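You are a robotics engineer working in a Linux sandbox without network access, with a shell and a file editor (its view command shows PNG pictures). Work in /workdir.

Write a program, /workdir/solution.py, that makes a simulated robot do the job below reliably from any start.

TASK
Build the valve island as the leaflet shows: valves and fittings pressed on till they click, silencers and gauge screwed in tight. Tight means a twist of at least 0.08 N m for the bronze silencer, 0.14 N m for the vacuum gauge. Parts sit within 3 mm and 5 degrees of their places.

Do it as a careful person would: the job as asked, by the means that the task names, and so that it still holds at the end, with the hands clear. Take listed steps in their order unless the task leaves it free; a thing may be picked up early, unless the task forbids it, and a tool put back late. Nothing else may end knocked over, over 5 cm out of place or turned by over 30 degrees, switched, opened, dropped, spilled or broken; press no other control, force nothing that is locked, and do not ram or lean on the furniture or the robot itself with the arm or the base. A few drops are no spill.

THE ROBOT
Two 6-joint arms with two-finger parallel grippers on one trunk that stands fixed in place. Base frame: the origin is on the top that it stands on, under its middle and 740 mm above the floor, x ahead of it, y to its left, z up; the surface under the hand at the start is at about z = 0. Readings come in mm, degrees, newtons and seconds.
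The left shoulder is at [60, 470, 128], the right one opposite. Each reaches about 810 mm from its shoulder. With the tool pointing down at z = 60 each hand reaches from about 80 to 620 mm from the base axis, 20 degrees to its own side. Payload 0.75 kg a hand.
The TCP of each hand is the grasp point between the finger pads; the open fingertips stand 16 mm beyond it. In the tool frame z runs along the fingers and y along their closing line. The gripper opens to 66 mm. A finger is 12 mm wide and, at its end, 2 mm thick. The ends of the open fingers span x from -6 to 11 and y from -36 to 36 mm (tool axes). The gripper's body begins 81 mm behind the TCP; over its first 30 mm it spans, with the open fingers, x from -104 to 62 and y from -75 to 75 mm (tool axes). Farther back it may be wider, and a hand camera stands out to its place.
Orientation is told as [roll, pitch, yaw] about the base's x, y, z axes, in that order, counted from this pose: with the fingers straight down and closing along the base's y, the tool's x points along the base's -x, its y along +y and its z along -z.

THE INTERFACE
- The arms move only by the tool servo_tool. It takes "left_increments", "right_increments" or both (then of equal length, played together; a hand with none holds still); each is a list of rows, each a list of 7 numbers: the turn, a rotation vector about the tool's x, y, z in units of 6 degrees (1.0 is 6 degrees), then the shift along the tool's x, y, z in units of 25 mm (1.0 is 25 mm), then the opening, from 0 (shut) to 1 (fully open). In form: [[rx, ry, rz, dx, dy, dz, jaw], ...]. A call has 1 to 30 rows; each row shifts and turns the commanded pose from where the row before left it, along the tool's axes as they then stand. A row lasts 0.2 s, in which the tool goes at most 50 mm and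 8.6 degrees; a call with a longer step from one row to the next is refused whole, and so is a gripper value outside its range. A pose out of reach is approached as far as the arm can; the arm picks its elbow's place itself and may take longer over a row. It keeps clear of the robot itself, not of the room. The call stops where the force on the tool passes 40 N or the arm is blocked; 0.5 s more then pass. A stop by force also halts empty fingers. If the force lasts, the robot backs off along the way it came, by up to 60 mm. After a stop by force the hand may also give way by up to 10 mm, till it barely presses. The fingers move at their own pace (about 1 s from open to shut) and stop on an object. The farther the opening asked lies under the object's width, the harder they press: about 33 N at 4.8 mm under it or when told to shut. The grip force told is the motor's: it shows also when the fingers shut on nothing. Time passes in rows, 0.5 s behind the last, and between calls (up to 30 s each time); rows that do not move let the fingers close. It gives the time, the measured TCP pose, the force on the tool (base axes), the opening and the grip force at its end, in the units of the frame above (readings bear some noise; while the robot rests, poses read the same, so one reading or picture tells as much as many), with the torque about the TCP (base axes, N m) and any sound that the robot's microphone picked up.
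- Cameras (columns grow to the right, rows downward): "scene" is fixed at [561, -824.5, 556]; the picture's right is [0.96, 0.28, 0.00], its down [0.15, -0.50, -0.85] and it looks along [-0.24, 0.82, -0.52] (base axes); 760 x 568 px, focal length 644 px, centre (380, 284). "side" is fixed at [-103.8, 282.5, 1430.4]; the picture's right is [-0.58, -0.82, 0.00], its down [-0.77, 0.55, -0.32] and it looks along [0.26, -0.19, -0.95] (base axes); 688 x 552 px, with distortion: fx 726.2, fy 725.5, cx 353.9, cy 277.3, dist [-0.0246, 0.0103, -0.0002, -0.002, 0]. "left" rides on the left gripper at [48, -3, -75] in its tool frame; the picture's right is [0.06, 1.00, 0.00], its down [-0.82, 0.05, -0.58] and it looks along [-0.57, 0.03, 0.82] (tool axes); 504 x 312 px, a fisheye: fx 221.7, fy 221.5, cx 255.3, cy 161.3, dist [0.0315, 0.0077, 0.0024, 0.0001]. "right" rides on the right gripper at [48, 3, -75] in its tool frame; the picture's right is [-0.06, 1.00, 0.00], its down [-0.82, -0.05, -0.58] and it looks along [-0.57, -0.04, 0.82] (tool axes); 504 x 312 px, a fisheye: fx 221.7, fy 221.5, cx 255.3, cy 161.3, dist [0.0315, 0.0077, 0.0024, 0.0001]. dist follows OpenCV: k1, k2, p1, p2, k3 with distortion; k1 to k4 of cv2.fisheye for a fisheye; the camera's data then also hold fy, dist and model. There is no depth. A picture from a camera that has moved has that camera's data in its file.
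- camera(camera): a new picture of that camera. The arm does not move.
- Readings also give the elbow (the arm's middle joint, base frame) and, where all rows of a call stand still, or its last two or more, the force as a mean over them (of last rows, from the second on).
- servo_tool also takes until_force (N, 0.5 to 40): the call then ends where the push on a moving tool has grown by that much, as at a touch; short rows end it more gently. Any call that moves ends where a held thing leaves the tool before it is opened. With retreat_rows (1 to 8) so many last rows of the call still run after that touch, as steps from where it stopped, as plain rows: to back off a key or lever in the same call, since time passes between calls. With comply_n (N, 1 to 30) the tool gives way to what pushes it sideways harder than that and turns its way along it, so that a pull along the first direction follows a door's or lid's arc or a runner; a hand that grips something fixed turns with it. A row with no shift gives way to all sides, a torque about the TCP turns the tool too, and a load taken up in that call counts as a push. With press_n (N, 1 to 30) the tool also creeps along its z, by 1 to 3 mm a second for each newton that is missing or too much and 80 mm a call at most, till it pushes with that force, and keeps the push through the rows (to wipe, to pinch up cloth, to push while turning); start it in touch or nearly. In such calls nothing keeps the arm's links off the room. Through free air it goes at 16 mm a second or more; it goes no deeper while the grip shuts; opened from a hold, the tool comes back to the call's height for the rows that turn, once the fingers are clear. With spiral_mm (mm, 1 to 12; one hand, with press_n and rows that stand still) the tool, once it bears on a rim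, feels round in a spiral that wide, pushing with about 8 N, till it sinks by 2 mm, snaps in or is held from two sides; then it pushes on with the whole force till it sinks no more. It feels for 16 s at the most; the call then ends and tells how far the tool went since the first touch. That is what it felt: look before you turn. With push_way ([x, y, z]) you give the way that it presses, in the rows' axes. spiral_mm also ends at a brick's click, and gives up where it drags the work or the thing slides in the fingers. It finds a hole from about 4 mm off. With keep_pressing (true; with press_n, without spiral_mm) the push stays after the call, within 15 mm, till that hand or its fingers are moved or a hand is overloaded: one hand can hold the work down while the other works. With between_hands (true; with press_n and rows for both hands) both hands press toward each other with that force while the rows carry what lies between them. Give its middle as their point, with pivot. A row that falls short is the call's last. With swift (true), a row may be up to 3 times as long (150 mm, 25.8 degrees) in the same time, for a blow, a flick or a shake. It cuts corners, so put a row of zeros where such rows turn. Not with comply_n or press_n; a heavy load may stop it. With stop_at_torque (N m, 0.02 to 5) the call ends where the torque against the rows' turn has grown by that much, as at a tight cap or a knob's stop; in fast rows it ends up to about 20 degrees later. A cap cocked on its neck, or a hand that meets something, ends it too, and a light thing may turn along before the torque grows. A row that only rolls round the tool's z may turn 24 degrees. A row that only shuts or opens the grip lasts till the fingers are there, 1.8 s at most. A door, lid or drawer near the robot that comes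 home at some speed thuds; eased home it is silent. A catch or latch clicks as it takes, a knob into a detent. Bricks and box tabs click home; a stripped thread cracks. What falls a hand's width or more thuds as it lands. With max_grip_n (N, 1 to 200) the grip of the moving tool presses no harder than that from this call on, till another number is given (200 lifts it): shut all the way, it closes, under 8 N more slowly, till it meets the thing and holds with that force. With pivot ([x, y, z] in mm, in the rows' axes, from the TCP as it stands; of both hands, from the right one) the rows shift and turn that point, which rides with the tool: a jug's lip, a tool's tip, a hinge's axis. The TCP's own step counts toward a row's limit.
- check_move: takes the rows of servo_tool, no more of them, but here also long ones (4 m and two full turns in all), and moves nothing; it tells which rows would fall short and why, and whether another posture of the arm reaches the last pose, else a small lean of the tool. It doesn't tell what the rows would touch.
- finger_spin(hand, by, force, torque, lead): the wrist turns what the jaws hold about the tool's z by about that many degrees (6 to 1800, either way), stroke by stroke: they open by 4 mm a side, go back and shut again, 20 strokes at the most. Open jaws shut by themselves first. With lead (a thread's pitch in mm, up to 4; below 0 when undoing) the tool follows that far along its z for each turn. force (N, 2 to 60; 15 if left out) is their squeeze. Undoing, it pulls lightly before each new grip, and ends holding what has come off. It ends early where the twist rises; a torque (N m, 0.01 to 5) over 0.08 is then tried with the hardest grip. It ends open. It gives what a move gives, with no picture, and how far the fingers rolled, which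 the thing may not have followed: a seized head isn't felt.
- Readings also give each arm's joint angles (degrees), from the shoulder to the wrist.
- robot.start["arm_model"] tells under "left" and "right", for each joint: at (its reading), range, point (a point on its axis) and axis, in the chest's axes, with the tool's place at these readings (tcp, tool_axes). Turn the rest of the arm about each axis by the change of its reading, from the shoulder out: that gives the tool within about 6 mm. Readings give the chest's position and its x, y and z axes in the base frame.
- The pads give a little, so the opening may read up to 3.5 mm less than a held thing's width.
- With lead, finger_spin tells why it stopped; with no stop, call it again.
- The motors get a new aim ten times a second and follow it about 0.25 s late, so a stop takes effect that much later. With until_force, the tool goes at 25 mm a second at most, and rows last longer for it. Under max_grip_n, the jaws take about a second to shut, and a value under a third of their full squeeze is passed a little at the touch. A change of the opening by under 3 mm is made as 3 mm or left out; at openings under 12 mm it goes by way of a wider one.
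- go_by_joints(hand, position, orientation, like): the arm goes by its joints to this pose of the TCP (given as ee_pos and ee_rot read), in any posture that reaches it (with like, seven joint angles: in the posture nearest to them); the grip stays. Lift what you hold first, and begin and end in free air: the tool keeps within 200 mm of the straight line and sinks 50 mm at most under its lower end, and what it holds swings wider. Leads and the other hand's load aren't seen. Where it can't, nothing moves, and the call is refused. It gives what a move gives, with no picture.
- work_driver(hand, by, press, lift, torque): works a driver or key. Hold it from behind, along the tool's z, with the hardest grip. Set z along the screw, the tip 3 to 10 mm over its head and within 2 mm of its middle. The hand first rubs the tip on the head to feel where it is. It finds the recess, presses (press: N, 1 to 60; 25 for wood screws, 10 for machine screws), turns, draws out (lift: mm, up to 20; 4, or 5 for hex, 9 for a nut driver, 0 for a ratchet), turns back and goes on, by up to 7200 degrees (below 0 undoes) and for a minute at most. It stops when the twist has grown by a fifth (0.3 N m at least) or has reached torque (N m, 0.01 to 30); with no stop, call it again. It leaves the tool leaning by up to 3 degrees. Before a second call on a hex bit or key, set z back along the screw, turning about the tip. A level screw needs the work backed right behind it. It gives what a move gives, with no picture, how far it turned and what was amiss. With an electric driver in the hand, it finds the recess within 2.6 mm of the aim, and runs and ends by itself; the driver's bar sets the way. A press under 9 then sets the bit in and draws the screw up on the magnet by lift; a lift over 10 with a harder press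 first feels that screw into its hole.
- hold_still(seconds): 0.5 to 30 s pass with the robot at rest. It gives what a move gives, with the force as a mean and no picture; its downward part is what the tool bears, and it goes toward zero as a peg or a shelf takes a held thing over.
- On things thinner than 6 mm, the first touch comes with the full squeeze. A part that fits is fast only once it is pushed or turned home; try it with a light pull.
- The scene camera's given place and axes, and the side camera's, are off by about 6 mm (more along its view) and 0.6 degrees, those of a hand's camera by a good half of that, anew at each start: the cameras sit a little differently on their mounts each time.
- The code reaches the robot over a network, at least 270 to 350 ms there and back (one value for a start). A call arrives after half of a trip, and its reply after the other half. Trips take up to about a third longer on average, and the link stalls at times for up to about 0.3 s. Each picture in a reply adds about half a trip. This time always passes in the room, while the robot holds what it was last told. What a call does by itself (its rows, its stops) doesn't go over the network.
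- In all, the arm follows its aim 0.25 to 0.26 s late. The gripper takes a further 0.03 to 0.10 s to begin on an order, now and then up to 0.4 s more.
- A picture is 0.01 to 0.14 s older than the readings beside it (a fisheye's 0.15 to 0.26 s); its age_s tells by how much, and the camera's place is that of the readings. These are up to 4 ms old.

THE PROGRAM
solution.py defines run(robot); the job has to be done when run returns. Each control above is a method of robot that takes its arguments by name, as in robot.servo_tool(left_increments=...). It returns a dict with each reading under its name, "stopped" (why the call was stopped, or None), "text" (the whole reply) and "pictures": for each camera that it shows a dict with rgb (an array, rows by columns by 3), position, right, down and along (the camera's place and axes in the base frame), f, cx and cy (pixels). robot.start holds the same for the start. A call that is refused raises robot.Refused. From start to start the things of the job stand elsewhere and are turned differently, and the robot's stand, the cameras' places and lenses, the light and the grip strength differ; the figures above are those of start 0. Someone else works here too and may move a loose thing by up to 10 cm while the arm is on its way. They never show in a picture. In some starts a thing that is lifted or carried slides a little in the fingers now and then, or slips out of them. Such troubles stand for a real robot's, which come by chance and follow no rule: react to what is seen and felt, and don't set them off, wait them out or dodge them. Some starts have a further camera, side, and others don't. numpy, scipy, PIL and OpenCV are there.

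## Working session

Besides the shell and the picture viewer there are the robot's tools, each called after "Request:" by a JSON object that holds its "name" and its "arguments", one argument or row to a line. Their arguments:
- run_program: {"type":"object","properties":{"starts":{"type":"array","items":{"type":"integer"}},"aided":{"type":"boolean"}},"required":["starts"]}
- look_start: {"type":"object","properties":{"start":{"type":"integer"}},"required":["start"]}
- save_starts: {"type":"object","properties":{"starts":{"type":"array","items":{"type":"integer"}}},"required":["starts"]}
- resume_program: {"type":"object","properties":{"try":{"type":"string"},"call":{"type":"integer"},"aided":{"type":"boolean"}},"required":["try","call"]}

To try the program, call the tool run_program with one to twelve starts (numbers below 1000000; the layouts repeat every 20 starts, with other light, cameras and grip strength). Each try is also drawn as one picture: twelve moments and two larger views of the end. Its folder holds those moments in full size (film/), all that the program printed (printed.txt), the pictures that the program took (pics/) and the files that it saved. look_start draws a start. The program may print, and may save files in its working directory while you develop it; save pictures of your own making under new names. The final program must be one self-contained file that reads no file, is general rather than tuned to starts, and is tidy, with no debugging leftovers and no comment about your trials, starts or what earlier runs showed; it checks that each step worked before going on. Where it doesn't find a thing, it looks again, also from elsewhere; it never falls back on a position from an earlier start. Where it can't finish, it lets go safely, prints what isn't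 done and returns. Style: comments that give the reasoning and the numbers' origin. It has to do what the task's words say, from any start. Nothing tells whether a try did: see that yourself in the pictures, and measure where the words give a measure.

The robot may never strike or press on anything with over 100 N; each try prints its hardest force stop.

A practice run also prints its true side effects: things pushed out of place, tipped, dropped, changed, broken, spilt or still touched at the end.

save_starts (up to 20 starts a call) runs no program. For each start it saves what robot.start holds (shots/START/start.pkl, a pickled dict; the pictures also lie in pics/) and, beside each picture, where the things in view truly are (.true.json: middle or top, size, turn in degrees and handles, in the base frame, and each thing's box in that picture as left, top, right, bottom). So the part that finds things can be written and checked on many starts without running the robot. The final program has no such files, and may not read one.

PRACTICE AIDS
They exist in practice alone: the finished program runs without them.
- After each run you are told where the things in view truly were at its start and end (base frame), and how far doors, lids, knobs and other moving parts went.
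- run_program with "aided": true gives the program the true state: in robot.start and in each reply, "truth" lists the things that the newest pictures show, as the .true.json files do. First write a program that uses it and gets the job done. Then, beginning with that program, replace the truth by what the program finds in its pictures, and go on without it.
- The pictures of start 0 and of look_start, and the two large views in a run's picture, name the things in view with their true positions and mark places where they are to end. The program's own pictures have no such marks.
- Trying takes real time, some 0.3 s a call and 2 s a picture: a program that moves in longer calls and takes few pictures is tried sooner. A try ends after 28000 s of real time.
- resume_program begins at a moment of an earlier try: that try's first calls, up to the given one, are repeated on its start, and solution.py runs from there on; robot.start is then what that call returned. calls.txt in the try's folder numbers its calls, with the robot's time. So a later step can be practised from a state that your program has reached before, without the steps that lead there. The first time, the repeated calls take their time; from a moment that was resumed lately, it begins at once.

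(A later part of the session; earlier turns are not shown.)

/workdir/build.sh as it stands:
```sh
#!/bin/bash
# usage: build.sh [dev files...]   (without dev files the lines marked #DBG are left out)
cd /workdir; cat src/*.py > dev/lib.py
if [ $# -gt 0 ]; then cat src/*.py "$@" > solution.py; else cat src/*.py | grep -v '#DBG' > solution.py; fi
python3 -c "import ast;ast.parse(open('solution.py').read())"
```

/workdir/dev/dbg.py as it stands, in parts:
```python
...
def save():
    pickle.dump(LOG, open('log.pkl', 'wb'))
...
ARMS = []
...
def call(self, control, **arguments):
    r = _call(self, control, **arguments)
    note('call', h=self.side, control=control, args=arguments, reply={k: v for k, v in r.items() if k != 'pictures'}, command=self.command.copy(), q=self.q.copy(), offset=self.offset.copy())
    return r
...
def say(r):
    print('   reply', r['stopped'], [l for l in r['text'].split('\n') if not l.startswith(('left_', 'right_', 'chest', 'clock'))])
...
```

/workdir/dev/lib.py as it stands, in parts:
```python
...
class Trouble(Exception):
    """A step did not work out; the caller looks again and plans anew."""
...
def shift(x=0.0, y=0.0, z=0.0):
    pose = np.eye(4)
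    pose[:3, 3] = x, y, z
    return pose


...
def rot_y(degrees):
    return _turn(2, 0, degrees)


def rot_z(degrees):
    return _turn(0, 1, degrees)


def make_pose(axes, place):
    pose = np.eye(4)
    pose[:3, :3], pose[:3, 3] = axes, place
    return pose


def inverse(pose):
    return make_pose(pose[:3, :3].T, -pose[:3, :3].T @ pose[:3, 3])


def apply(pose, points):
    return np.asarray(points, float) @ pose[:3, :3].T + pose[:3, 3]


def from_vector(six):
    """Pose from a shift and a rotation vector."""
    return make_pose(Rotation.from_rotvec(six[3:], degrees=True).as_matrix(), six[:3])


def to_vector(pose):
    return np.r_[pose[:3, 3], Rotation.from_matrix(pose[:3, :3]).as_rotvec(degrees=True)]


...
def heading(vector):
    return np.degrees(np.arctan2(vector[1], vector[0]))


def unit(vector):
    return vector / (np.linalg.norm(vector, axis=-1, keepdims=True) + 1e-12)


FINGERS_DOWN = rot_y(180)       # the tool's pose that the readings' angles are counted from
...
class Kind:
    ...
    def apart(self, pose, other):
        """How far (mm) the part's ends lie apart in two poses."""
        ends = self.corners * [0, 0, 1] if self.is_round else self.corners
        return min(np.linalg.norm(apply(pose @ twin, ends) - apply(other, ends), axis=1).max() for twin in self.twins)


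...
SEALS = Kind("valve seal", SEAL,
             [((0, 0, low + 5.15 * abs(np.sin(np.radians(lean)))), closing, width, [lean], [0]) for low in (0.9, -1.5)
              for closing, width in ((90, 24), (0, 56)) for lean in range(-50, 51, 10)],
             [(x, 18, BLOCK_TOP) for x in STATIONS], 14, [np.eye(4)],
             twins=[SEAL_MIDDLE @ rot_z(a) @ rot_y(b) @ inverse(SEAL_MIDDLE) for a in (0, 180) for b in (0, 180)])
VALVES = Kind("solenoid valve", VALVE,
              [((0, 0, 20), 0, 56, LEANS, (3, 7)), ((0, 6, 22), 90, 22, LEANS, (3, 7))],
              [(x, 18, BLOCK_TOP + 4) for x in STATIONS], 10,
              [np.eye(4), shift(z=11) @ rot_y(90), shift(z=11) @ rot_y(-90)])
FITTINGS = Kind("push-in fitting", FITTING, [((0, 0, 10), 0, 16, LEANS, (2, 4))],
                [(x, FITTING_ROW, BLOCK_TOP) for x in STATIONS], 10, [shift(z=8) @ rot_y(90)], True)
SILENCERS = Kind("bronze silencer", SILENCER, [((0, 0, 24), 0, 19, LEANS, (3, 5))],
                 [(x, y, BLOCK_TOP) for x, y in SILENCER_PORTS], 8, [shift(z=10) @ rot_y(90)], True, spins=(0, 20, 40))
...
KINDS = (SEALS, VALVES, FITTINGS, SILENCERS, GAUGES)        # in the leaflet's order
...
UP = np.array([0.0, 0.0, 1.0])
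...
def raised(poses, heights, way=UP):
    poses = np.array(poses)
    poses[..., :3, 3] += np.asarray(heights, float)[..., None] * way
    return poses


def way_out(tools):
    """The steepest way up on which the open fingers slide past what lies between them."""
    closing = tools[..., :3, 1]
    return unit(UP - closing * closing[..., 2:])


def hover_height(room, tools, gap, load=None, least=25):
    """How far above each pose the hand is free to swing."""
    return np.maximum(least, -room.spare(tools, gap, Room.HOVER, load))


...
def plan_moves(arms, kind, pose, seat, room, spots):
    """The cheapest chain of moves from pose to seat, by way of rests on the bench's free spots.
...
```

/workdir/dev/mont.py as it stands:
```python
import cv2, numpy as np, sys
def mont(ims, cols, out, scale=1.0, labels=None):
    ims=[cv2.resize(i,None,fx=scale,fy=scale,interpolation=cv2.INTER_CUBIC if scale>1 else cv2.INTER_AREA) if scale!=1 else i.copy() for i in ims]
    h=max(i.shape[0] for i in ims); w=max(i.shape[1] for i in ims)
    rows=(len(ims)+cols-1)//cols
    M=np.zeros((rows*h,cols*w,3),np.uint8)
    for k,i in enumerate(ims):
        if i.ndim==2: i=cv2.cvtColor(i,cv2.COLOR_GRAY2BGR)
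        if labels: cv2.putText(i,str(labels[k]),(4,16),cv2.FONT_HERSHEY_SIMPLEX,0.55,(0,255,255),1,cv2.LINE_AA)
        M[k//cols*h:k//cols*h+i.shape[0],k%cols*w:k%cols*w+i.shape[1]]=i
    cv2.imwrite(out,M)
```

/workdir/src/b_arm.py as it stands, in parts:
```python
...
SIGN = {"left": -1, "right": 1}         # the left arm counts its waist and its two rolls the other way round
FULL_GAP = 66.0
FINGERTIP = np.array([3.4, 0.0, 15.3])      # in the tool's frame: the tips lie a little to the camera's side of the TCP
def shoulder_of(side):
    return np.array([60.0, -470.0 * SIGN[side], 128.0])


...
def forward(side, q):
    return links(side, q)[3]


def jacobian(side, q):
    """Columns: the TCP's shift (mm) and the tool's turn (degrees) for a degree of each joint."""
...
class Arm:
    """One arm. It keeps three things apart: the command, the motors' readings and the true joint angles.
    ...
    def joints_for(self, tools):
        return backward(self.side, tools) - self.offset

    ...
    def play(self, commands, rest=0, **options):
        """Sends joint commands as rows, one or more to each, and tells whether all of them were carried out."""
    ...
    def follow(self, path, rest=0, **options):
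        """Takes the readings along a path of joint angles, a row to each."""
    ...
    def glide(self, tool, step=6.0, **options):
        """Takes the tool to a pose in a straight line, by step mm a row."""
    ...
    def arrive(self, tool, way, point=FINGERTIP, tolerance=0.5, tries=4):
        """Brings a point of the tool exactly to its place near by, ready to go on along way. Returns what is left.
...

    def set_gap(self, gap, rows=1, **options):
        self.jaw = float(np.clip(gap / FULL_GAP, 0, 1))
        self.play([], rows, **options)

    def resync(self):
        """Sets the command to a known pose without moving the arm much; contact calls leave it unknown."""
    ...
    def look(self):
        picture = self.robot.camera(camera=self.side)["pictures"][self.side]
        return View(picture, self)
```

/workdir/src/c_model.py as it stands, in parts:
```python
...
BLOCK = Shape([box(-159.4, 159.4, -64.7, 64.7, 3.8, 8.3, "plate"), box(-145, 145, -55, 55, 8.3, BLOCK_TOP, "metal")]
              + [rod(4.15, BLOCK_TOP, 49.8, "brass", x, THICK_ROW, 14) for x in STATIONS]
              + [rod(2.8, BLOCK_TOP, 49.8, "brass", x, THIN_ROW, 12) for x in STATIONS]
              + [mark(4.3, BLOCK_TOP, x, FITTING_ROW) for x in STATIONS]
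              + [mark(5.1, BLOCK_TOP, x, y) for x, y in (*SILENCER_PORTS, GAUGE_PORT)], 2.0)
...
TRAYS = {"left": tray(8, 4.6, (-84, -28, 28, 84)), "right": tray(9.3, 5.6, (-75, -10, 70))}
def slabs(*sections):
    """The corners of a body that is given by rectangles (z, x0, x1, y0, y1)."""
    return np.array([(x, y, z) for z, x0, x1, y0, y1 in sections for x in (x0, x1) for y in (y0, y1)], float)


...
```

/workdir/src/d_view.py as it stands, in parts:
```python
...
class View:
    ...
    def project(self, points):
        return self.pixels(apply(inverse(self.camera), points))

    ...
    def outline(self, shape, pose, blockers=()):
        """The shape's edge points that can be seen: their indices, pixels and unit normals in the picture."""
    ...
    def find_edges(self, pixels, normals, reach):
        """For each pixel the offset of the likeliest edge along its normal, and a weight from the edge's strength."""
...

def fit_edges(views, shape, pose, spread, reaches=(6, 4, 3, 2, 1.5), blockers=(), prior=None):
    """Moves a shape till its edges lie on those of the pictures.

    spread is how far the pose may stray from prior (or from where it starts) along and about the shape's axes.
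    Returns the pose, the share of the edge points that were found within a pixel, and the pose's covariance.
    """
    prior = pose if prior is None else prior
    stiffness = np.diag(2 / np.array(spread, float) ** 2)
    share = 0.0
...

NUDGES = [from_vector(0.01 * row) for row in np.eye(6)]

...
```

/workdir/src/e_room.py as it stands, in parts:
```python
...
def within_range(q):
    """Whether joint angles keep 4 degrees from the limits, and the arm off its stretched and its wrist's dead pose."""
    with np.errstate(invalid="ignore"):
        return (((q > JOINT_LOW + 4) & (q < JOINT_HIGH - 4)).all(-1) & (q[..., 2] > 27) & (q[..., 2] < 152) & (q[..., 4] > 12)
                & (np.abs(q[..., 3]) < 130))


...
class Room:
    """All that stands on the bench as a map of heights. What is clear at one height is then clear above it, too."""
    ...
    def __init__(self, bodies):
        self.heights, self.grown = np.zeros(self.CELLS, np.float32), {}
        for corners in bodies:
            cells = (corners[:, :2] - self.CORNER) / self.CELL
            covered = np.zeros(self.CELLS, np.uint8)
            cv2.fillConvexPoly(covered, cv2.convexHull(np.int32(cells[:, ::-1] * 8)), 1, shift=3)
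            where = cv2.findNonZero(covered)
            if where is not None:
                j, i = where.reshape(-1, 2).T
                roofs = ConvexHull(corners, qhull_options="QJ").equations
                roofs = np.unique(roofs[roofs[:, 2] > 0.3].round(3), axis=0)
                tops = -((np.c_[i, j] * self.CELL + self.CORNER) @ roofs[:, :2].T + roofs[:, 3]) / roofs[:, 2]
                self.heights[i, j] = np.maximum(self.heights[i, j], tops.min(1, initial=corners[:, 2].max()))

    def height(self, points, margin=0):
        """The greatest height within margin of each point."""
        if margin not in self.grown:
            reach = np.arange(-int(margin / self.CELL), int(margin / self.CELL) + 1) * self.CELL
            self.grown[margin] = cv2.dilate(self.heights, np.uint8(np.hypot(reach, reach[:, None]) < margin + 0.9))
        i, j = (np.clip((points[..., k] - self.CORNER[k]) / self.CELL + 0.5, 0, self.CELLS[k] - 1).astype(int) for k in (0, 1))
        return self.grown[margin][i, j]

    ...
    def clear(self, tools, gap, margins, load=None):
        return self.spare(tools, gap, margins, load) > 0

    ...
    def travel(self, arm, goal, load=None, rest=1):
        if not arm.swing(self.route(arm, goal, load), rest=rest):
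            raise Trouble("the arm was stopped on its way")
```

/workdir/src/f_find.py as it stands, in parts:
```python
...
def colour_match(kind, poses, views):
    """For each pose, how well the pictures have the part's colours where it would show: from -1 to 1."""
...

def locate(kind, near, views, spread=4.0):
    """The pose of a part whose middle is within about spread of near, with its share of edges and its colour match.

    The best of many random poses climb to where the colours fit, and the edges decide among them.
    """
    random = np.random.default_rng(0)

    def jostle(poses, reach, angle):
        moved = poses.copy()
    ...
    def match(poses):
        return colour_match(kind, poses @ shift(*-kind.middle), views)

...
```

```bash
cd /workdir && python3 - <<'E'
s=open('src/d_view.py').read()
a=s.index("def fit_edges("); b=s.index("NUDGES = ")
s=s[:a]+'''def fit_edges(views, shape, pose, spread, reaches=(6, 4, 3, 2, 1.5), about=np.eye(4), blockers=(), prior=None):
    """Moves a shape till its edges lie on those of the pictures.

    spread is how far the pose may stray from prior (or from where it starts), along and round the axes of about,
    which is a pose in the shape's frame. Returns the pose, the share of the edge points that were found within a
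    pixel, and the pose's covariance.
    """
    back = inverse(about)
    pose, prior = pose @ about, (pose if prior is None else prior) @ about
    stiffness = np.diag(2 / np.array(spread, float) ** 2)
    for reach in reaches:
        found = []
        for view in views:
            shown, pixels, normals, _ = view.outline(shape, pose @ back, blockers)
            if len(shown) >= 8:
                offset, weight = view.find_edges(pixels, normals, reach)
                found.append((view, apply(back, shape.points[shown]), normals, (pixels * normals).sum(1) + offset, weight))
        if not found:
            return pose @ back, 0.0, np.eye(6) * 1e4

        def misses(pose):
            return np.concatenate([goal - (view.project(apply(pose, points)) * normals).sum(1)
                                   for view, points, normals, goal, _ in found])

        weight = np.concatenate([entry[4] for entry in found])
        miss = misses(pose)
        slopes = np.stack([(miss - misses(pose @ nudge)) / 0.01 for nudge in NUDGES], 1)
        for _ in range(3):
            trust = weight / (1 + (miss / (0.25 * reach + 0.1)) ** 2)
            pose = pose @ from_vector(np.linalg.solve(
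                slopes.T @ (slopes * trust[:, None]) + stiffness,
                slopes.T @ (trust * miss) - stiffness @ to_vector(inverse(prior) @ pose)))
            miss = misses(pose)
    # Edges are found to 0.3 px, but neighbouring points err alike, so each counts as if it erred by a whole pixel.
    return (pose @ back, float((weight * (np.abs(miss) < 1)).mean()),
            np.linalg.inv(slopes.T @ (slopes * trust[:, None]) + 1e-4 * np.eye(6)))


'''+s[b:]
open('src/d_view.py','w').write(s)

s=open('src/f_find.py').read()
a=s.index("def locate(")
s=s[:a]+'''def locate(kind, guess, views, spread, about):
    """A part's pose, with its share of edges and its colour match. spread and about tell how it may differ from guess.

    The best of many random poses climb to where the colours fit, and the edges decide among them.
    """
    random, back = np.random.default_rng(0), inverse(about)

    def jostle(poses, spread):
        steps = random.normal(0, spread, (len(poses), 6))
        moves = np.tile(np.eye(4), (len(poses), 1, 1))
        moves[:, :3, :3], moves[:, :3, 3] = Rotation.from_rotvec(steps[:, 3:], degrees=True).as_matrix(), steps[:, :3]
        return poses @ about @ moves @ back

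    poses = jostle(np.tile(guess, (1500, 1, 1)), spread)
    poses = poses[np.argsort(-colour_match(kind, poses, views))[:12]]
    for stage in range(8):
        tried = jostle(np.repeat(poses, 24, 0), np.minimum(spread, [3.5] * 3 + [17] * 3) * 0.75 ** stage).reshape(-1, 24, 4, 4)
        tried[:, 0] = poses
        scores = colour_match(kind, tried.reshape(-1, 4, 4), views).reshape(-1, 24)
        poses = tried[np.arange(len(poses)), scores.argmax(1)][np.argsort(-scores.max(1))[:12 - stage]]
    fits = []
    for pose in poses:
        if all(kind.apart(pose, other) > 3 for other, _ in fits):
            fits.append(max((fit_edges(views, kind.shape, pose @ rot_z(spin), np.minimum(spread, [3] * 3 + [9] * 3),
                                       (5, 4, 3, 2, 1.5), rot_z(-spin) @ about)[:2] for spin in kind.spins),
                            key=lambda fit: fit[1]))
    return max(((pose, share, colour_match(kind, pose[None], views)[0]) for pose, share in fits),
               key=lambda fit: fit[1] + 0.5 * fit[2])


def search(kind, near, views, spread=4.0):
    """As locate, for a part that may be turned any way and whose middle is near a point."""
    return locate(kind, shift(*near) @ shift(*-kind.middle), views, [spread] * 3 + [120] * 3, shift(*kind.middle))


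def track(kind, guess, views, spread, about):
    """A part's pose and share of edges, if it is still within spread of guess; else a wider search is made."""
    pose, share, _ = fit_edges(views, kind.shape, guess, spread, about=about)
    if share < 0.6:
        other, other_share, _ = locate(kind, guess, views, 3 * np.array(spread), about)
        print("      track wide", round(share, 2), round(other_share, 2), kind.apart(pose, other))  #DBG
        if other_share > share + 0.08:
            return other, other_share
    return pose, share
'''
open('src/f_find.py','w').write(s)

s=open('src/e_room.py').read()
a=s.index("            cells = (corners"); b=s.index("    def height(")
s=s[:a]+'''            cells = (corners[:, :2] - self.CORNER) / self.CELL
            first = np.clip(np.floor(cells.min(0)), 0, np.array(self.CELLS) - 1).astype(int)
            covered = np.zeros(np.clip(np.ceil(cells.max(0)) + 1, 1, self.CELLS).astype(int) - first, np.uint8)
            cv2.fillConvexPoly(covered, cv2.convexHull(np.int32((cells - first)[:, ::-1] * 8)), 1, shift=3)
            i, j = (np.argwhere(covered) + first).T
            roofs = ConvexHull(corners, qhull_options="QJ").equations
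            roofs = np.unique(roofs[roofs[:, 2] > 0.3].round(4), axis=0)
            tops = -((np.c_[i, j] * self.CELL + self.CORNER) @ roofs[:, :2].T + roofs[:, 3]) / roofs[:, 2]
            self.heights[i, j] = np.maximum(self.heights[i, j], tops.min(1, initial=corners[:, 2].max()))

'''+s[b:]
s+='''
    def viewpoints(self, arm, target, count, distances, taken=()):
        """Joint angles from which the hand's camera sees target from well spread sides, with little travel.

        The target is to show just above the fingertips, some 12 to 22 degrees over the picture's middle.
        """
        random, tries = np.random.default_rng(len(taken)), 500
        outward = heading(np.asarray(target) - shoulder_of(arm.side))
        turns = (Rotation.from_euler("z", outward, degrees=True)
                 * Rotation.from_rotvec(random.normal(0, [16, 22, 0], (tries, 3)), degrees=True)
                 * Rotation.from_euler("z", random.uniform(-130, 130, (tries, 1)), degrees=True))
        tools = np.tile(FINGERS_DOWN, (tries, 1, 1))
        tools[:, :3, :3] = turns.as_matrix() @ FINGERS_DOWN[:3, :3]
        cameras = tools @ arm.mount
        rays = unit(np.c_[random.uniform(-0.35, 0.35, tries), random.uniform(-0.4, -0.2, tries), np.ones(tries)])
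        rays = (cameras[:, :3, :3] @ rays[..., None])[..., 0]
        sights = rays * random.uniform(*distances, (tries, 1))
        tools[:, :3, 3] = target - sights - cameras[:, :3, 3]
        q = arm.joints_for(tools)
        line = target - sights[:, None] * np.linspace(0.25, 1, 20)[:, None]
        good = within_range(q) & (np.abs(q[:, 3]) < 70) & (line[..., 2] > self.height(line, 4)).all(1)
        good[good] = self.clear(tools[good], FULL_GAP, self.UNDER_WAY)
        q, rays, chosen = q[good], rays[good], []
        seen, at = [unit(target - view.camera[:3, 3]) for view in taken], arm.q
        for _ in range(min(count, len(q))):
            novelty = np.linalg.norm(rays[:, None] - seen, axis=2).min(1).clip(0, 0.8) if seen else -rays[:, 2]
            best = (novelty - np.abs(q - at).max(1) / 400).argmax()
            seen, at = seen + [rays[best]], q[best]
            chosen.append(at)
        return chosen
'''
open('src/e_room.py','w').write(s)

s=open('src/b_arm.py').read()
s=s.replace('''    def set_gap(self''','''    def press(self, force, rows=8):
        """Pushes straight down with about force newtons more, and eases off again if force is below 0.

        The joints are springs. Moving the command down would push sideways too, so each joint is wound up by just
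        the torque that the push needs of it. Their stiffness (N m a radian) was measured against the bench.
        """
        torque = -force * np.degrees(jacobian(self.side, self.q + self.offset)[2]) / 1000
        wind = np.degrees(torque / [230, 230, 230, 120, 120, 120])
        return self.play([self.command + wind * (i + 1) / rows for i in range(rows)], rest=2)

    def set_gap(self''')
open('src/b_arm.py','w').write(s)
E
cat > src/i_job.py <<'E'


# ---------------------------------------------------------------- the job

class Part:
    def __init__(self, kind, pose):
        self.kind, self.pose = kind, pose
        self.views = []         # close pictures of it as it lies now
        self.seat = None        # the number of the seat that it is on

    @property
    def middle(self):
        return apply(self.pose, self.kind.middle)


def bodies_of(shape, pose):
    return [apply(pose, solid.corners) for solid in shape.solids if not solid.flat]


def aligned(kind, tool, held, goal):
    """The tool pose nearest to tool that brings a part, held at this pose in the tool's frame, to goal."""
    if kind.is_round:
        pose = tool @ held
        turn = Rotation.align_vectors([goal[:3, 2]], [pose[:3, 2]])[0].as_matrix()
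        goal = make_pose(turn @ pose[:3, :3], goal[:3, 3])
    return goal @ inverse(held)


class Job:
    def __init__(self, robot):
        self.robot = robot
        self.arms = [Arm(robot, "left"), Arm(robot, "right")]
        self.parts, self.fixed, self.block = [], [], None

    def room(self, without=None):
        return Room(self.fixed + bodies_of(BLOCK, self.block)
                    + [body for part in self.parts if part is not without for body in bodies_of(part.kind.shape, part.pose)])

    def take_turn(self, arm, room):
        """Parks the other arm ahead of its own shoulder, where it is out of this one's way."""
        for other in self.arms:
            park = other.joints_for(shift(250, -SIGN[other.side] * 520, 230) @ FINGERS_DOWN)
            if other is not arm and np.abs(other.q - park).max() > 10:
                room.travel(other, park)

    def look_at(self, target, count, distances=(105, 140), arm=None, taken=()):
        """Pictures of a point from several sides."""
        room = self.room()
        for arm in [arm] if arm else sorted(self.arms, key=lambda arm: np.linalg.norm(target - shoulder_of(arm.side))):
            stops, views = room.viewpoints(arm, target, count, distances, taken), []
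            if stops:
                self.take_turn(arm, room)
                arm.jaw = 1.0
                for q in stops:
                    room.travel(arm, q)
                    views.append(arm.look())
                return views
        raise Trouble("a place can't be seen")

    def examine(self, part):
        """Measures a part's pose in close pictures."""
        kind, about = part.kind, shift(*part.kind.middle)
        views = self.look_at(part.middle, 3)
        pose, share, _ = fit_edges(views, kind.shape, part.pose, (3, 3, 3, 6, 6, 12), about=about)
        if share < 0.6:
            pose, share = max((pose, share), search(kind, part.middle, views, 6)[:2], key=lambda fit: fit[1])
        print("    examine", kind.name, round(share, 2), apply(pose, kind.middle), pose[2, :3])  #DBG
        if share < 0.5:
            raise Trouble("a %s is not where it was" % kind.name)
        part.pose, part.views = pose, views

    def in_hand(self, arm, part, held, view):
        """The part's pose in the tool's frame. Between the fingers it can slide and swivel, but hardly move across."""
        about = inverse(held) @ shift(*FINGERTIP)
        pose, share = track(part.kind, view.tool @ held, [view], (1.5, 0.4, 1.5, 1.5, 5, 1.5), about)
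        print("    in hand", round(share, 2), to_vector(inverse(view.tool @ held @ about) @ pose @ about), arm.gap)  #DBG
        if share < 0.35:
            raise Trouble("the %s is not seen in the hand" % part.kind.name)
        return inverse(view.tool) @ pose

    def pick(self, part, move):
        """Takes a part up, and returns its pose in the tool's frame."""
        arm, kind, room = move.arm, part.kind, self.room()
        tool = part.pose @ move.grip
        way, height = way_out(tool), hover_height(room, tool, move.pick_gap)[0]
        self.take_turn(arm, room)
        arm.jaw = move.pick_gap / FULL_GAP
        room.travel(arm, arm.joints_for(raised(tool, height + 5, way)))
        arm.arrive(raised(tool, height, way), -way, tolerance=1.0, tries=1)
        view = arm.look()
        _, share, _ = fit_edges([view], kind.shape, part.pose, (1, 1, 1, 2, 2, 2), (4, 3, 2, 1.5), shift(*kind.middle))
        if share < 0.35:
            raise Trouble("a %s has been moved" % kind.name)
        before = part.pose  #DBG
        part.pose = fit_edges(part.views + [view], kind.shape, part.pose, (1, 1, 1, 2, 2, 2), (3, 2), shift(*kind.middle))[0]
        print("    hover", round(share, 2), to_vector(inverse(before) @ part.pose))  #DBG
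        tool = part.pose @ move.grip
        arm.arrive(raised(tool, height, way), -way, tolerance=0.8, tries=3)
        arm.glide(tool, rest=1)
        print("    down", apply(arm.tool, FINGERTIP) - apply(tool, FINGERTIP), apply(arm.tool, FINGERTIP), arm.force)  #DBG
        arm.set_gap(0, rows=3, max_grip_n=12 if kind is SEALS else 200)
        print("    shut", arm.gap, arm.reply[arm.side + "_grip_force"], apply(arm.tool, FINGERTIP) - apply(tool, FINGERTIP))  #DBG
        held, part.views = inverse(move.grip), []
        rest = self.room(without=part)
        arm.glide(raised(tool, hover_height(rest, tool, move.width, apply(held, kind.skin))[0], way), rest=1)
        return self.in_hand(arm, part, held, arm.look())

    def carry(self, part, move, held, least):
        """Carries a held part to hover over its goal. Returns the tool's pose at the goal and the height over it."""
        arm, room, load = move.arm, self.room(without=part), apply(held, part.kind.skin)
        tool = aligned(part.kind, move.goal @ move.grip, held, move.goal)
        height = hover_height(room, tool, move.width, load, least)[0]
        room.travel(arm, arm.joints_for(raised(tool, height)), load)
        return tool, height

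    def let_go(self, part, move, held):
        arm = move.arm
        part.pose = arm.tool @ held
        arm.set_gap(move.put_gap, rows=2)
        tool = arm.tool
        arm.glide(raised(tool, hover_height(self.room(), tool, move.put_gap)[0], way_out(tool)), rest=1)

    def set_down(self, part, move, held):
        """Lays a held part on the bench."""
        arm = move.arm
        tool, height = self.carry(part, move, held, 15)
        held = self.in_hand(arm, part, held, arm.look())
        tool = aligned(part.kind, tool, held, move.goal)
        tool = raised(tool, -apply(tool @ held, part.kind.corners)[:, 2].min())
        arm.arrive(raised(tool, 8), -UP, tolerance=1.5, tries=2)
        arm.glide(raised(tool, -1), 3, rest=1)
        print("    set", apply(arm.tool @ held, part.kind.corners)[:, 2].min(), arm.force)  #DBG
        self.let_go(part, move, held)

    def insert(self, part, move, held):
        """Leads a held part onto its pegs or into its port. Returns its pose in the hand and the height it stops at."""
        arm, kind = move.arm, part.kind
        tool, height = self.carry(part, move, held, kind.travel + 10)
        held = self.in_hand(arm, part, held, arm.look())
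        tool = aligned(kind, tool, held, move.goal)
        entry = kind.travel + 4
        arm.glide(raised(tool, entry + 4))
        lead = held[:3, 3] - held[:3, 2] * (kind.travel if kind.is_round else 0)       # the part's end that goes first
        arm.arrive(raised(tool, entry), -UP, lead, tries=1)
        view = arm.look()
        held = self.in_hand(arm, part, held, view)
        about = inverse(self.block) @ move.goal
        block, share, _ = fit_edges([view], BLOCK, self.block, (0.7, 0.7, 0.3, 0.15, 0.15, 0.15), (4, 3, 2, 1.5), about,
                                    [(kind.shape, view.tool @ held)]
                                    + [(other.kind.shape, other.pose) for other in self.parts if other.seat is not None])
        print("    block", round(share, 2), to_vector(inverse(move.goal) @ block @ about))  #DBG
        goal = block @ about
        tool = aligned(kind, tool, held, goal)
        arm.arrive(raised(tool, entry), -UP, lead, tolerance=0.35, tries=5)
        for height in (kind.travel - 3, 3.0, 0.0)[:2 if kind is SEALS else 3]:
            arm.glide(raised(tool, height), 2, rest=1)
            print("    insert", height, apply(inverse(goal), (arm.tool @ held)[:3, 3]), arm.force, arm.reply[arm.side + "_torque"]); say(arm.reply)  #DBG
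        return held, goal
E
cat > dev/common.py <<'E'
CAL = {}
FIX = {0: dict(trays=((377.8, 348.2, -90.16), (375.3, -275.1, -90)), leaf=(540, -165, 265), tote=-432)}
def dev_fixed(f):
    x, y0, y1 = f['leaf']
    b = [slabs((0, x - 5, 760, y0 - 5, y1 + 5), (300, x + 180, 760, y0 - 5, y1 + 5)), slabs((0, 720, 800, -990, 990), (900, 720, 800, -990, 990)),
         slabs((0, -100, 90, -60, 60), (900, -100, 90, -60, 60)), slabs((0, 215, 520, -990, f['tote']), (110, 215, 520, -990, f['tote']))]
    for s in (-470, 470): b += [slabs((0, -50, 170, s - 110, s + 110), (25, -50, 170, s - 110, s + 110)), slabs((0, -20, 140, s - 80, s + 80), (170, -20, 140, s - 80, s + 80))]
    for side, t in zip(('left', 'right'), f['trays']): b += bodies_of(TRAYS[side], shift(*t[:2]) @ rot_z(t[2]))
    return b
K = {k.name: k for k in KINDS}
def dev_job(robot, start, state=None):
    job = Job(robot); ARMS[:] = job.arms
    c = list(CAL.values())[{0: 0}[start]]; job.block = from_vector(np.array(c['block'])); job.fixed = dev_fixed(FIX[start])
    for a in job.arms:
        a.offset, a.mount = np.array(c[a.side][0]), from_vector(np.array(c[a.side][1])); a.resync()
        a.grey = np.array({'left': [-0.04, 0.02, 4.69, 0], 'right': [-0.11, 0.05, 4.72, 0]}[a.side])
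    for t in THINGS:
        k = K[t[0]]; job.parts.append(Part(k, shift(*np.add(t[1], [5.7, -1, 0.5])) @ rot_z(t[2]) @ rot_y(t[3]) @ shift(*-k.middle)))
    return job
def nearest(job, kind, xy): return min((p for p in job.parts if p.kind is kind), key=lambda p: np.linalg.norm(p.middle[:2] - xy))
def run(robot):
    try: run2(robot)
    except Exception:
        import traceback; print(traceback.format_exc())
    finally: save(); print(' ' * 3000)
E
python3 - <<'E' >> /workdir/dev/common.py
import json,glob
T=[]
for f in glob.glob('/workdir/shots/0/pics/*.true.json'):
    for t in json.load(open(f))['things']:
        if t['name']!='manifold block' and not any(u[1]==t['centre'] for u in T): T.append((t['name'],t['centre'],t['yaw'],t['tilt']))
print('THINGS =',T)
E
cat > dev/e5.py <<'E'
def bring(job, part, n):
    kind = part.kind
    for hop in range(3):
        job.examine(part)
        cost, move, last = plan_moves(job.arms, kind, part.pose, job.block @ kind.seats[n], job.room(without=part), [(220, 0)])
        a, b = part.pose @ move.grip, move.goal @ move.grip
        print('  plan', kind.name, round(cost, 1), last, move.arm.side, move.width, move.pick_gap, move.put_gap, np.degrees(np.arccos(np.clip([-a[2, 2], -b[2, 2]], -1, 1))), move.arm.joints_for(a), move.arm.joints_for(b), move.arm.reply['clock'])
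        held = job.pick(part, move)
        if last:
            part.seat = None; held, goal = job.insert(part, move, held); return move, held, goal
        job.set_down(part, move, held)
def pressing(job, part, move, held, goal):
    arm = move.arm; c0 = arm.command.copy()
    for k in range(5):
        ok = arm.press(6, 3); print('   press', 6 * k + 6, ok, apply(inverse(goal), (arm.tool @ held)[:3, 3]), arm.force, arm.reply[arm.side + '_torque']); say(arm.reply)
        if not ok or 'lick' in arm.reply['text']: break
    held = job.in_hand(arm, part, held, arm.look())
    if ok: arm.play([c0], 1)
    else: arm.resync()
    job.let_go(part, move, held)
def check(job, part, n):
    part.seat = n; job.examine(part); print('  RESULT', part.kind.name, to_vector(inverse(job.block @ part.kind.seats[n]) @ part.pose))
def run2(robot):
    job = dev_job(robot, 0)
    for n, xy in ((0, (430, 265)), (1, (430, 321))):
        p = nearest(job, SEALS, xy); move, held, goal = bring(job, p, n); job.let_go(p, move, held); check(job, p, n)
    p = nearest(job, VALVES, (255, -334)); move, held, goal = bring(job, p, 0); pressing(job, p, move, held, goal); check(job, p, 0)
    p = nearest(job, FITTINGS, (258, 304)); move, held, goal = bring(job, p, 0); pressing(job, p, move, held, goal); check(job, p, 0)
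    p = nearest(job, SILENCERS, (304, -169)); move, held, goal = bring(job, p, 1); job.let_go(p, move, held); check(job, p, 1)
E
./build.sh dev/dbg.py dev/common.py dev/cal.py dev/e5.py; tail -3 dev/common.py | cut -c1-300
```

```text
        import traceback; print(traceback.format_exc())
    finally: save(); print(' ' * 3000)
THINGS = [('valve seal', [430.0, 433.0, 18.0], -90.0, 0), ('valve seal', [430.0, 377.0, 18.0], -90.0, 0), ('valve seal', [430.0, 321.0, 18.0], -90.0, 0), ('valve seal', [430.0, 265.0, 18.0], -90.0, 0), ('solenoid valve', [386.0, -184.0, 19.0], 108.0, 90), ('push-in fitting', [524.0, 449.0, 8.0], -91
```

Request:
{"name": "run_program", "arguments": {
  "starts": [0],
  "aided": true
}}

```text
start 0: the program ran to its end; ended at 246 s after 122 calls; force stops 0; side effects: none; picture: runs/008_start0/film.png
truly, at the start (base frame, mm): manifold block middle [401.0, 42.0, 25.0], turned -88.0 degrees; valve seal middle [430.0, 433.0, 18.0], turned -90.0 degrees; valve seal middle [430.0, 377.0, 18.0], turned -90.0 degrees; valve seal middle [430.0, 321.0, 18.0], turned -90.0 degrees; valve seal middle [430.0, 265.0, 18.0], turned -90.0 degrees; solenoid valve middle [386.0, -184.0, 19.0], turned 108.0 degrees; push-in fitting middle [524.0, 449.0, 8.0], turned -91.0 degrees; solenoid valve middle [509.0, -233.0, 18.0], turned 0.0 degrees; push-in fitting middle [483.0, 252.0, 16.0], turned 174.0 degrees; solenoid valve middle [255.0, -334.0, 19.0], turned 99.0 degrees; push-in fitting middle [486.0, 345.0, 16.0], turned -112.0 degrees; solenoid valve middle [216.0, -250.0, 15.0], turned 180.0 degrees; push-in fitting middle [258.0, 304.0, 16.0], turned -142.0 degrees; bronze silencer middle [240.0, -172.0, 18.0], turned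 76.0 degrees; bronze silencer middle [304.0, -169.0, 18.0], turned 170.0 degrees; vacuum gauge middle [532.0, -374.0, 21.0], turned 90.0 degrees
truly, at the end (base frame, mm): manifold block middle [401.0, 42.0, 25.0], turned -88.0 degrees; valve seal middle [430.0, 433.0, 18.0], turned -90.0 degrees; valve seal middle [430.0, 377.0, 18.0], turned -90.0 degrees; valve seal middle [418.0, 65.0, 37.0], turned -88.0 degrees; valve seal middle [417.0, 109.0, 37.0], turned -88.0 degrees; solenoid valve middle [386.0, -184.0, 19.0], turned 103.0 degrees; push-in fitting middle [524.0, 449.0, 8.0], turned -91.0 degrees; solenoid valve middle [509.0, -233.0, 18.0], turned 0.0 degrees; push-in fitting middle [482.0, 255.0, 16.0], turned 102.0 degrees; solenoid valve middle [416.0, 109.0, 66.0], turned -88.0 degrees; push-in fitting middle [483.0, 345.0, 16.0], turned 176.0 degrees; solenoid valve middle [216.0, -250.0, 15.0], turned 180.0 degrees; push-in fitting middle [259.0, 302.0, 16.0], turned -51.0 degrees; bronze silencer middle [240.0, -172.0, 18.0], turned 76.0 degrees; bronze silencer middle [304.0, -169.0, 18.0], turned 170.0 degrees; vacuum gauge middle [532.0, -374.0, 21.0], turned 90.0 degrees
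```

```bash
cd /workdir && cat runs/008_start0/printed.txt | cut -c1-220 | grep -v '^ *$'
```

```text
    examine valve seal 0.85 [437.42 263.82  18.67] [-0.   -0.01  1.  ]
  plan valve seal 5.0 True left 24 36 36 [0.44 0.  ] [27.74 23.42 96.5   1.25 62.92 25.73] [44.1  36.48 69.91  1.15 76.01 44.16] 16.5
      arrive [-0.52 -0.33 -2.35] [ 0.2   0.28 -0.09]
    hover 0.96 [ 0.06 -0.04  0.07  0.29  0.01 -0.27]
      arrive [-0.04  1.81 -1.89] [-0.15 -0.02  0.01]
      arrive [ 0.66 -1.36  1.73] [-0.07 -0.01 -0.02]
      arrive [-0.04 -0.26 -0.37] [ 0.02 -0.2   0.25]
    down [ 0.29  0.99 -0.73] [437.66 264.75  14.66] [ 0.8 -0.1  1.2]
    shut 23.5 9.3 [ 0.57  1.87 -1.48]
    in hand 0.93 [ 0.74 -0.01 -0.79 -0.15 -1.67 -0.27] 23.5
    in hand 0.88 [ 0.03  0.04  0.05 -0.25 -0.32 -0.03] 23.5
      arrive [-0.61  0.69 -0.22] [-0.02  0.14 -0.14]
    in hand 0.88 [ 0.07 -0.04 -0.23 -0.16  0.46  0.02] 23.5
    block 0.69 [ 0.01  0.34 -0.06  0.02 -0.01  0.05]
      arrive [-0.52 -0.75  0.13] [0.06 0.04 0.15]
      arrive [ 0.74 -0.11 -0.74] [-0.03  0.19  0.16]
      arrive [-0.16  1.51  1.31] [0.02 0.02 0.16]
      arrive [-0.34 -1.24 -1.31] [0.25 0.16 0.04]
      arrive [-0.29 -0.84  0.22] [ 0.25 -0.06  0.17]
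    insert 11 [ 0.15 -0.14  9.78] [-0.6  0.8  0.5] [0.02, -0.03, 0.01]
   reply None ["left joints allow a turn about the tool's z of: [210.0, -130.0]"]
    insert 3.0 [-0.35  0.25  3.31] [ 1.3 -1.9  8.2] [0.15, 0.04, -0.01]
   reply None ["left joints allow a turn about the tool's z of: [210.0, -130.0]"]
    examine valve seal 0.88 [422.96 107.63  37.48] [0.   0.01 1.  ]
  RESULT valve seal [ 0.    0.94 -0.36  0.33 -0.1  -0.27]
    examine valve seal 0.87 [438.04 319.86  18.51] [0.   0.01 1.  ]
  plan valve seal 5.0 True left 24 36 36 [0.59 0.  ] [ 20.87  19.12 103.59   1.09  59.11  18.26] [47.24 44.19 55.87  1.15 82.34 47.3 ] 82.8
      arrive [-0.23 -0.3  -0.46] [-0.04 -0.09  0.33]
    hover 0.97 [-0.05 -0.06 -0.03  0.06  0.07  0.15]
      arrive [ 0.88 -0.38  0.35] [ 0.28 -0.12  0.24]
      arrive [-0.89 -0.31 -1.92] [ 0.01 -0.04  0.01]
      arrive [0.33 1.39 1.17] [ 0.21 -0.02  0.05]
    down [0.3  0.49 0.93] [438.31 320.4   16.07] [0.6 0.  0.8]
    shut 23.5 9.8 [-0.89  0.2  -0.68]
    in hand 0.84 [-0.62 -0.01 -0.03 -0.2  -1.43 -0.37] 23.5
    in hand 0.85 [-0.03  0.03 -0.21 -0.34  0.28  0.14] 23.5
      arrive [-1.3  -1.04  0.11] [ 0.46 -0.03  0.28]
    in hand 0.85 [ 0.06  0.   -0.2  -0.29  0.19  0.02] 23.5
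    block 0.71 [-0.05  0.02 -0.07  0.04 -0.    0.04]
      arrive [-0.76 -2.23 -0.54] [0.44 0.   0.05]
      arrive [-0.84  1.16  1.31] [ 0.38 -0.02  0.2 ]
      arrive [ 1.42 -0.04 -1.17] [ 0.36 -0.06  0.11]
      arrive [-0.33 -0.36 -0.18] [0.18 0.05 0.1 ]
      arrive [0.25 0.29 0.8 ] [0.15 0.19 0.13]
    insert 11 [-0.97  0.33 11.5 ] [ 0.5 -0.7  1.5] [0.09, 0.06, 0.04]
   reply None ["left joints allow a turn about the tool's z of: [220.0, -120.0]"]
    insert 3.0 [-0.58  0.15  3.8 ] [1.  0.  0.9] [0.07, 0.06, 0.01]
   reply None ["left joints allow a turn about the tool's z of: [220.0, -120.0]"]
    examine valve seal 0.87 [424.3   64.05  37.6 ] [0.01 0.   1.  ]
  RESULT valve seal [-0.39  0.53 -0.25  0.07 -0.38 -0.  ]
    examine solenoid valve 0.75 [ 260.12 -336.21   18.89] [ 1.    0.   -0.01]
  plan solenoid valve 12.9 True right 56 66.0 65 [40.42 50.  ] [ 51.06  14.36 123.92 -21.23  79.1  159.55] [ 48.05  49.97  56.22  50.55  46.48 111.6 ] 154.3
      arrive [1.06 1.11 0.04] [-0.13  0.42  0.01]
    hover 0.78 [0.03 0.18 0.03 0.   0.39 0.04]
      arrive [ 2.28  0.9  -0.63] [-0.18  0.43  0.11]
      arrive [-1.06  0.84  0.57] [0.02 0.3  0.06]
      arrive [-0.76 -0.53  0.8 ] [0.1  0.22 0.03]
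    down [-0.76 -1.19  0.74] [ 258.93 -348.6    14.49] [0.3 0.5 2.3]
    shut 55.4 32.8 [-0.89 -1.49  0.05]
    in hand 0.78 [ 0.73 -0.03 -0.5  -0.18 -0.57 -0.14] 55.4
    in hand 0.74 [-0.1  -0.17  0.25 -0.14 -0.03 -0.33] 55.6
      arrive [ 0.43 -0.63 -2.49] [-0.18 -0.34 -0.04]
    in hand 0.72 [ 0.09  0.07 -0.25 -0.1   0.15 -0.07] 55.6
    block 0.7 [-0.32 -0.09  0.19 -0.03  0.02  0.05]
      arrive [-1.15 -0.09 -1.62] [ 0.1  -0.26 -0.29]
      arrive [ 0.12  0.73 -0.38] [ 0.01 -0.09 -0.14]
      arrive [ 0.16 -1.47 -4.35] [ 0.04 -0.38  0.13]
      arrive [-0.22  1.86  3.73] [ 0.07 -0.12 -0.15]
      arrive [ 0.75 -0.44 -1.87] [ 0.01 -0.2  -0.07]
    insert 7 [0.07 0.01 8.86] [-0.9  0.1  2.2] [-0.09, 0.03, 0.08]
   reply None ["right joints allow a turn about the tool's z of: [60.0, -280.0]"]
    insert 3.0 [-0.37  0.01  8.58] [-1.7 -5.7  5.5] [-0.11, -0.04, -0.04]
   reply None ["right joints allow a turn about the tool's z of: [60.0, -280.0]"]
    insert 0.0 [-0.38  0.12  8.49] [-3.7 -7.   6.6] [-0.19, 0.01, -0.04]
   reply None ["right joints allow a turn about the tool's z of: [60.0, -280.0]"]
   press 6 True [-0.56  0.17  7.49] [ 0.2 -2.4 12.8] [-0.09, -0.14, 0.04]
   reply None ["right joints allow a turn about the tool's z of: [60.0, -280.0]"]
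   press 12 True [-0.21 -0.17  3.2 ] [ 0.2 -1.  16.2] [-0.01, 0.04, 0.18]
   reply None ["right joints allow a turn about the tool's z of: [60.0, -280.0]"]
   press 18 True [ 0.09 -0.19 -1.  ] [ 2.8  2.2 20.7] [0.41, -0.3, -0.06]
   reply None ["right joints allow a turn about the tool's z of: [60.0, -280.0]", 'heard: snap']
   press 24 True [ 0.67 -0.16 -1.46] [ 2.8  3.8 23.7] [0.46, -0.31, -0.08]
   reply None ["right joints allow a turn about the tool's z of: [60.0, -280.0]"]
   press 30 True [ 2.75 -0.4  -7.18] [ 9.2 12.1 33.5] [-1.66, -0.26, 0.39]
   reply None ["right joints allow a turn about the tool's z of: [60.0, -280.0]"]
      track wide 0.32 0.54 12.046332527582916
    in hand 0.54 [-0.7  -1.32  7.5   1.08 -4.35 -0.18] 55.6
    examine solenoid valve 0.18 [419.8  112.36  56.7 ] [ 0.14 -0.01  0.99]
Traceback (most recent call last):
  File "solution.py", line 1329, in run
    try: run2(robot)
         ~~~~^^^^^^^
  File "solution.py", line 1364, in run2
    p = nearest(job, VALVES, (255, -334)); move, held, goal = bring(job, p, 0); pressing(job, p, move, held, goal); check(job, p, 0)
                                                                                                                    ~~~~~^^^^^^^^^^^
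  File "solution.py", line 1359, in check
    part.seat = n; job.examine(part); print('  RESULT', part.kind.name, to_vector(inverse(job.block @ part.kind.seats[n]) @ part.pose))
                   ~~~~~~~~~~~^^^^^^
  File "solution.py", line 1187, in examine
    raise Trouble("a %s is not where it was" % kind.name)
<run_path>.Trouble: a solenoid valve is not where it was
```

```bash
cd /workdir
cat > tmp/a1.py <<'E'
import sys; sys.path.insert(0,'dev')
from off import *
L=[e for e in load(sys.argv[1]) if e['kind']=='call']
for i,e in enumerate(L):
    rows=e['args'].get(e['h']+'_increments')
    if rows is None or not int(sys.argv[2])<=i<int(sys.argv[3]): continue
    T,C=forward(e['h'],e['q']),forward(e['h'],e['command'])
    print(i,e['h'][0],len(rows),'%.1f'%e['reply']['clock'],'q',e['q'],'q-c',e['q']-e['command'],'dp',T[:3,3]-C[:3,3])
E
python3 tmp/a1.py 008 6 24;  python3 tmp/a1.py 008 66 84
```

```text
6 l 7 19.4 q [27.72 20.89 93.89  1.29 67.89 25.5 ] q-c [ 0.14  0.27  0.66 -0.2  -0.09  0.04] dp [-3.49  1.39 -5.11]
7 l 7 21.7 q [27.66 21.47 94.81  1.59 66.71 25.6 ] q-c [ 0.09  0.45 -0.08  0.09  0.14  0.14] dp [-0.98 -0.55 -2.98]
8 l 7 24.4 q [27.69 21.1  95.28  0.92 66.26 25.55] q-c [0.03 0.25 0.14 0.09 0.03 0.2 ] dp [-1.33  0.1  -2.51]
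9 l 7 26.7 q [27.98 21.15 94.44  1.01 67.02 25.83] q-c [ 0.11  0.3  -0.3   0.18  0.39  0.28] dp [-0.65 -1.24 -0.79]
10 l 7 29.0 q [27.9  20.99 95.13  0.99 66.28 25.49] q-c [ 0.15  0.21 -0.09  0.16  0.05  0.05] dp [-0.73 -1.47 -1.17]
11 l 7 31.2 q [27.82 23.32 96.82  0.77 62.49 26.02] q-c [ 0.15  0.34 -0.21 -0.15  0.27  0.03] dp [-0.55 -0.46 -1.61]
12 l 3 33.5 q [27.61 23.37 96.89  0.98 62.38 25.71] q-c [-0.06  0.4  -0.13  0.06  0.16 -0.28] dp [-0.25  0.41 -2.35]
13 l 7 35.7 q [27.96 21.01 94.97  1.26 66.48 25.92] q-c [-0.13  2.24  1.01 -0.07 -0.34  0.01] dp [ -5.52   4.29 -21.5 ]
14 l 8 38.8 q [43.53 35.91 65.68  2.76 81.67 43.12] q-c [-0.14  0.06  0.81  0.03  0.06 -0.19] dp [-2.    3.51 -4.54]
15 l 1 40.4 q [43.38 36.05 66.57  2.84 80.59 42.91] q-c [ 0.21  0.06  0.31 -0.3  -0.18  0.45] dp [-1.25  0.01 -2.15]
16 l 7 42.7 q [43.29 36.42 66.72  2.99 80.48 42.79] q-c [ 0.12  0.22  0.03 -0.16  0.33  0.35] dp [-1.52  0.67 -2.07]
17 l 7 45.5 q [43.46 36.23 67.02  2.75 79.78 42.8 ] q-c [-0.1   0.34 -0.25 -0.17  0.37  0.18] dp [ 0.68  1.38 -1.72]
18 l 7 47.7 q [43.3  36.51 66.69  2.79 80.   42.61] q-c [-0.16  0.65 -0.65 -0.13  0.63  0.1 ] dp [ 1.45  1.24 -2.44]
19 l 7 49.9 q [43.27 35.89 67.39  2.7  79.77 42.61] q-c [-0.24  0.2  -0.11 -0.22  0.39  0.05] dp [ 1.23  2.75 -1.15]
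20 l 7 52.2 q [43.4  36.36 67.07  2.97 79.55 42.79] q-c [-0.22  0.35 -0.12  0.04  0.18  0.12] dp [ 0.94  1.57 -2.46]
21 l 7 54.4 q [43.43 36.1  67.23  2.81 79.5  42.72] q-c [-0.06  0.29 -0.07 -0.11  0.02  0.18] dp [ 0.61  0.74 -2.25]
22 l 6 56.5 q [43.4  36.61 67.99  2.71 78.39 42.69] q-c [-0.05  0.42 -0.02  0.28  0.   -0.39] dp [-0.64 -0.08 -3.61]
23 l 5 58.3 q [43.33 37.01 68.54  2.73 77.5  42.63] q-c [-0.12  0.37 -0.22  0.33  0.33 -0.41] dp [-0.44  0.29 -2.09]
66 r 3 178.9 q [ 50.87  13.62 124.63 -21.19  78.41 159.51] q-c [ 0.08 -0.08 -0.08  0.21  0.07 -0.15] dp [-0.48  0.9   0.39]
67 r 7 181.2 q [ 50.87  10.07 123.18 -20.56  82.64 157.81] q-c [ 0.01  1.74  0.81 -0.02 -0.68  0.55] dp [-3.3  -3.91 -9.77]
68 r 18 186.2 q [ 47.81  48.38  55.18  49.7   47.99 113.21] q-c [ 0.08  0.18  0.84 -0.38  0.33  0.16] dp [-3.51 -2.48 -9.02]
69 r 1 187.8 q [ 47.87  48.78  55.68  50.2   48.02 113.09] q-c [-0.14  0.38  0.12 -0.15 -0.28 -0.52] dp [ 1.94 -1.32 -5.24]
70 r 7 190.1 q [ 47.87  49.17  55.76  50.1   47.47 112.91] q-c [-0.13  0.5  -0.08 -0.64  0.13  0.42] dp [ 1.34 -1.99 -6.56]
71 r 7 192.9 q [ 47.97  49.3   55.33  49.98  48.03 113.02] q-c [-0.06  0.44 -0.08 -0.47  0.36  0.14] dp [-0.17 -1.49 -5.68]
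72 r 7 195.2 q [ 47.92  49.48  54.82  49.94  48.14 113.35] q-c [-0.03  0.52 -0.07 -0.24  0.13  0.1 ] dp [-0.03 -0.81 -6.09]
73 r 7 197.4 q [ 47.8   49.45  55.5   50.09  47.92 113.09] q-c [-0.1   0.67  0.33 -0.18 -0.06 -0.02] dp [  0.2   -2.13 -10.37]
74 r 7 199.7 q [ 48.01  49.43  54.1   49.36  48.66 114.21] q-c [-0.01  0.66 -0.31 -0.31  0.25  0.19] dp [-0.03 -0.37 -6.37]
75 r 7 201.9 q [ 47.8   49.51  55.01  49.99  48.13 113.19] q-c [-0.07  0.81 -0.27 -0.31  0.14  0.13] dp [ 0.68 -0.82 -8.2 ]
76 r 4 203.6 q [ 47.86  49.66  55.42  50.51  47.69 112.55] q-c [-0.06  0.48 -0.31 -0.47  0.32  0.47] dp [ 0.42 -0.89 -4.53]
77 r 4 205.3 q [ 47.87  49.68  55.53  50.82  47.5  112.25] q-c [-0.05  0.21 -0.44 -0.55  0.47  0.73] dp [ 0.28 -0.53 -0.85]
78 r 6 207.3 q [ 47.83  49.72  55.55  51.07  47.51 111.91] q-c [-0.08  0.02 -0.58 -0.6   0.74  0.82] dp [ 0.21 -0.5   2.04]
79 r 5 209.2 q [ 47.76  49.72  55.98  51.99  47.17 110.62] q-c [-0.15 -0.97 -0.74  0.62  0.26 -0.48] dp [ 2.7   2.61 17.3 ]
80 r 5 211.0 q [ 47.73  50.07  56.07  52.22  47.1  110.91] q-c [-0.17 -1.61 -1.25  1.15  0.05 -0.19] dp [ 5.3   5.7  29.16]
81 r 5 212.9 q [ 47.78  50.29  56.38  52.31  46.65 110.83] q-c [-0.13 -2.39 -1.53  1.54 -0.53 -0.27] dp [ 8.28  9.17 40.88]
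82 r 5 214.7 q [ 47.76  50.25  56.48  52.2   46.67 110.62] q-c [-0.15 -3.42 -2.03  1.73 -0.64 -0.48] dp [11.53 12.58 56.14]
83 r 5 216.6 q [ 47.67  50.43  57.09  52.43  46.44 109.85] q-c [-0.24 -4.24 -2.01  2.26 -1.   -1.25] dp [14.89 14.93 66.01]
```

```bash
cd /workdir && cat > dev/e6.py <<'E'
def run2(robot):
    job = dev_job(robot, 0); L, R = job.arms; room = job.room()
    for a, q in ((L, np.array([43.3, 33, 67, 2.8, 80, 42.7])), (R, np.array([47.9, 44, 55.3, 50, 48, 113]))):
        job.take_turn(a, room); room.travel(a, q); T = forward(a.side, q + a.offset); J = jacobian(a.side, q + a.offset)
        def show(tag, goal): print(tag, 'miss', apply(a.tool, FINGERTIP) - apply(goal, FINGERTIP), 'q-c', a.q - a.command, 'dq', a.q - q)
        rate = np.linalg.solve(J, np.r_[0, 0, -1, 0, 0, 0]); print(a.side, rate)
        up = np.where(rate < 0, -1, 1) * np.maximum(8 * np.abs(rate), [0.3, 0.5, 0.6, 0.7, 0.7, 0.7])
        for name, shares, rest in (('fast', (1, 1, .6, .25, 0), 1), ('slow', (1, 1, 1, .99, .98, .8, .6, .42, .28, .17, .09, .04, 0), 1), ('big', (2, 2, 2, 1.99, 1.98, 1.6, 1.3, 1, .8, .6, .42, .28, .17, .09, .04, 0), 1)):
            for k in range(5): a.follow([q - up * s for s in shares], rest=rest); show(name, T)
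        G = T
        for k in range(8):
            G = raised(G, -0.4); a.play([a.command + rate * 0.4]); show('down', G)
        tang = unit(np.cross(UP, T[:3, 3] - shoulder_of(a.side))); r2 = np.linalg.solve(J, np.r_[tang, 0, 0, 0])
        for k in range(14):
            G = raised(G, 0.5, tang); a.play([a.command + r2 * 0.5]); show('side', G)
        for k in range(3): a.call('hold_still', seconds=2); show('wait', G)
E
./build.sh dev/dbg.py dev/common.py dev/cal.py dev/e6.py
```

```text
(no output)
```

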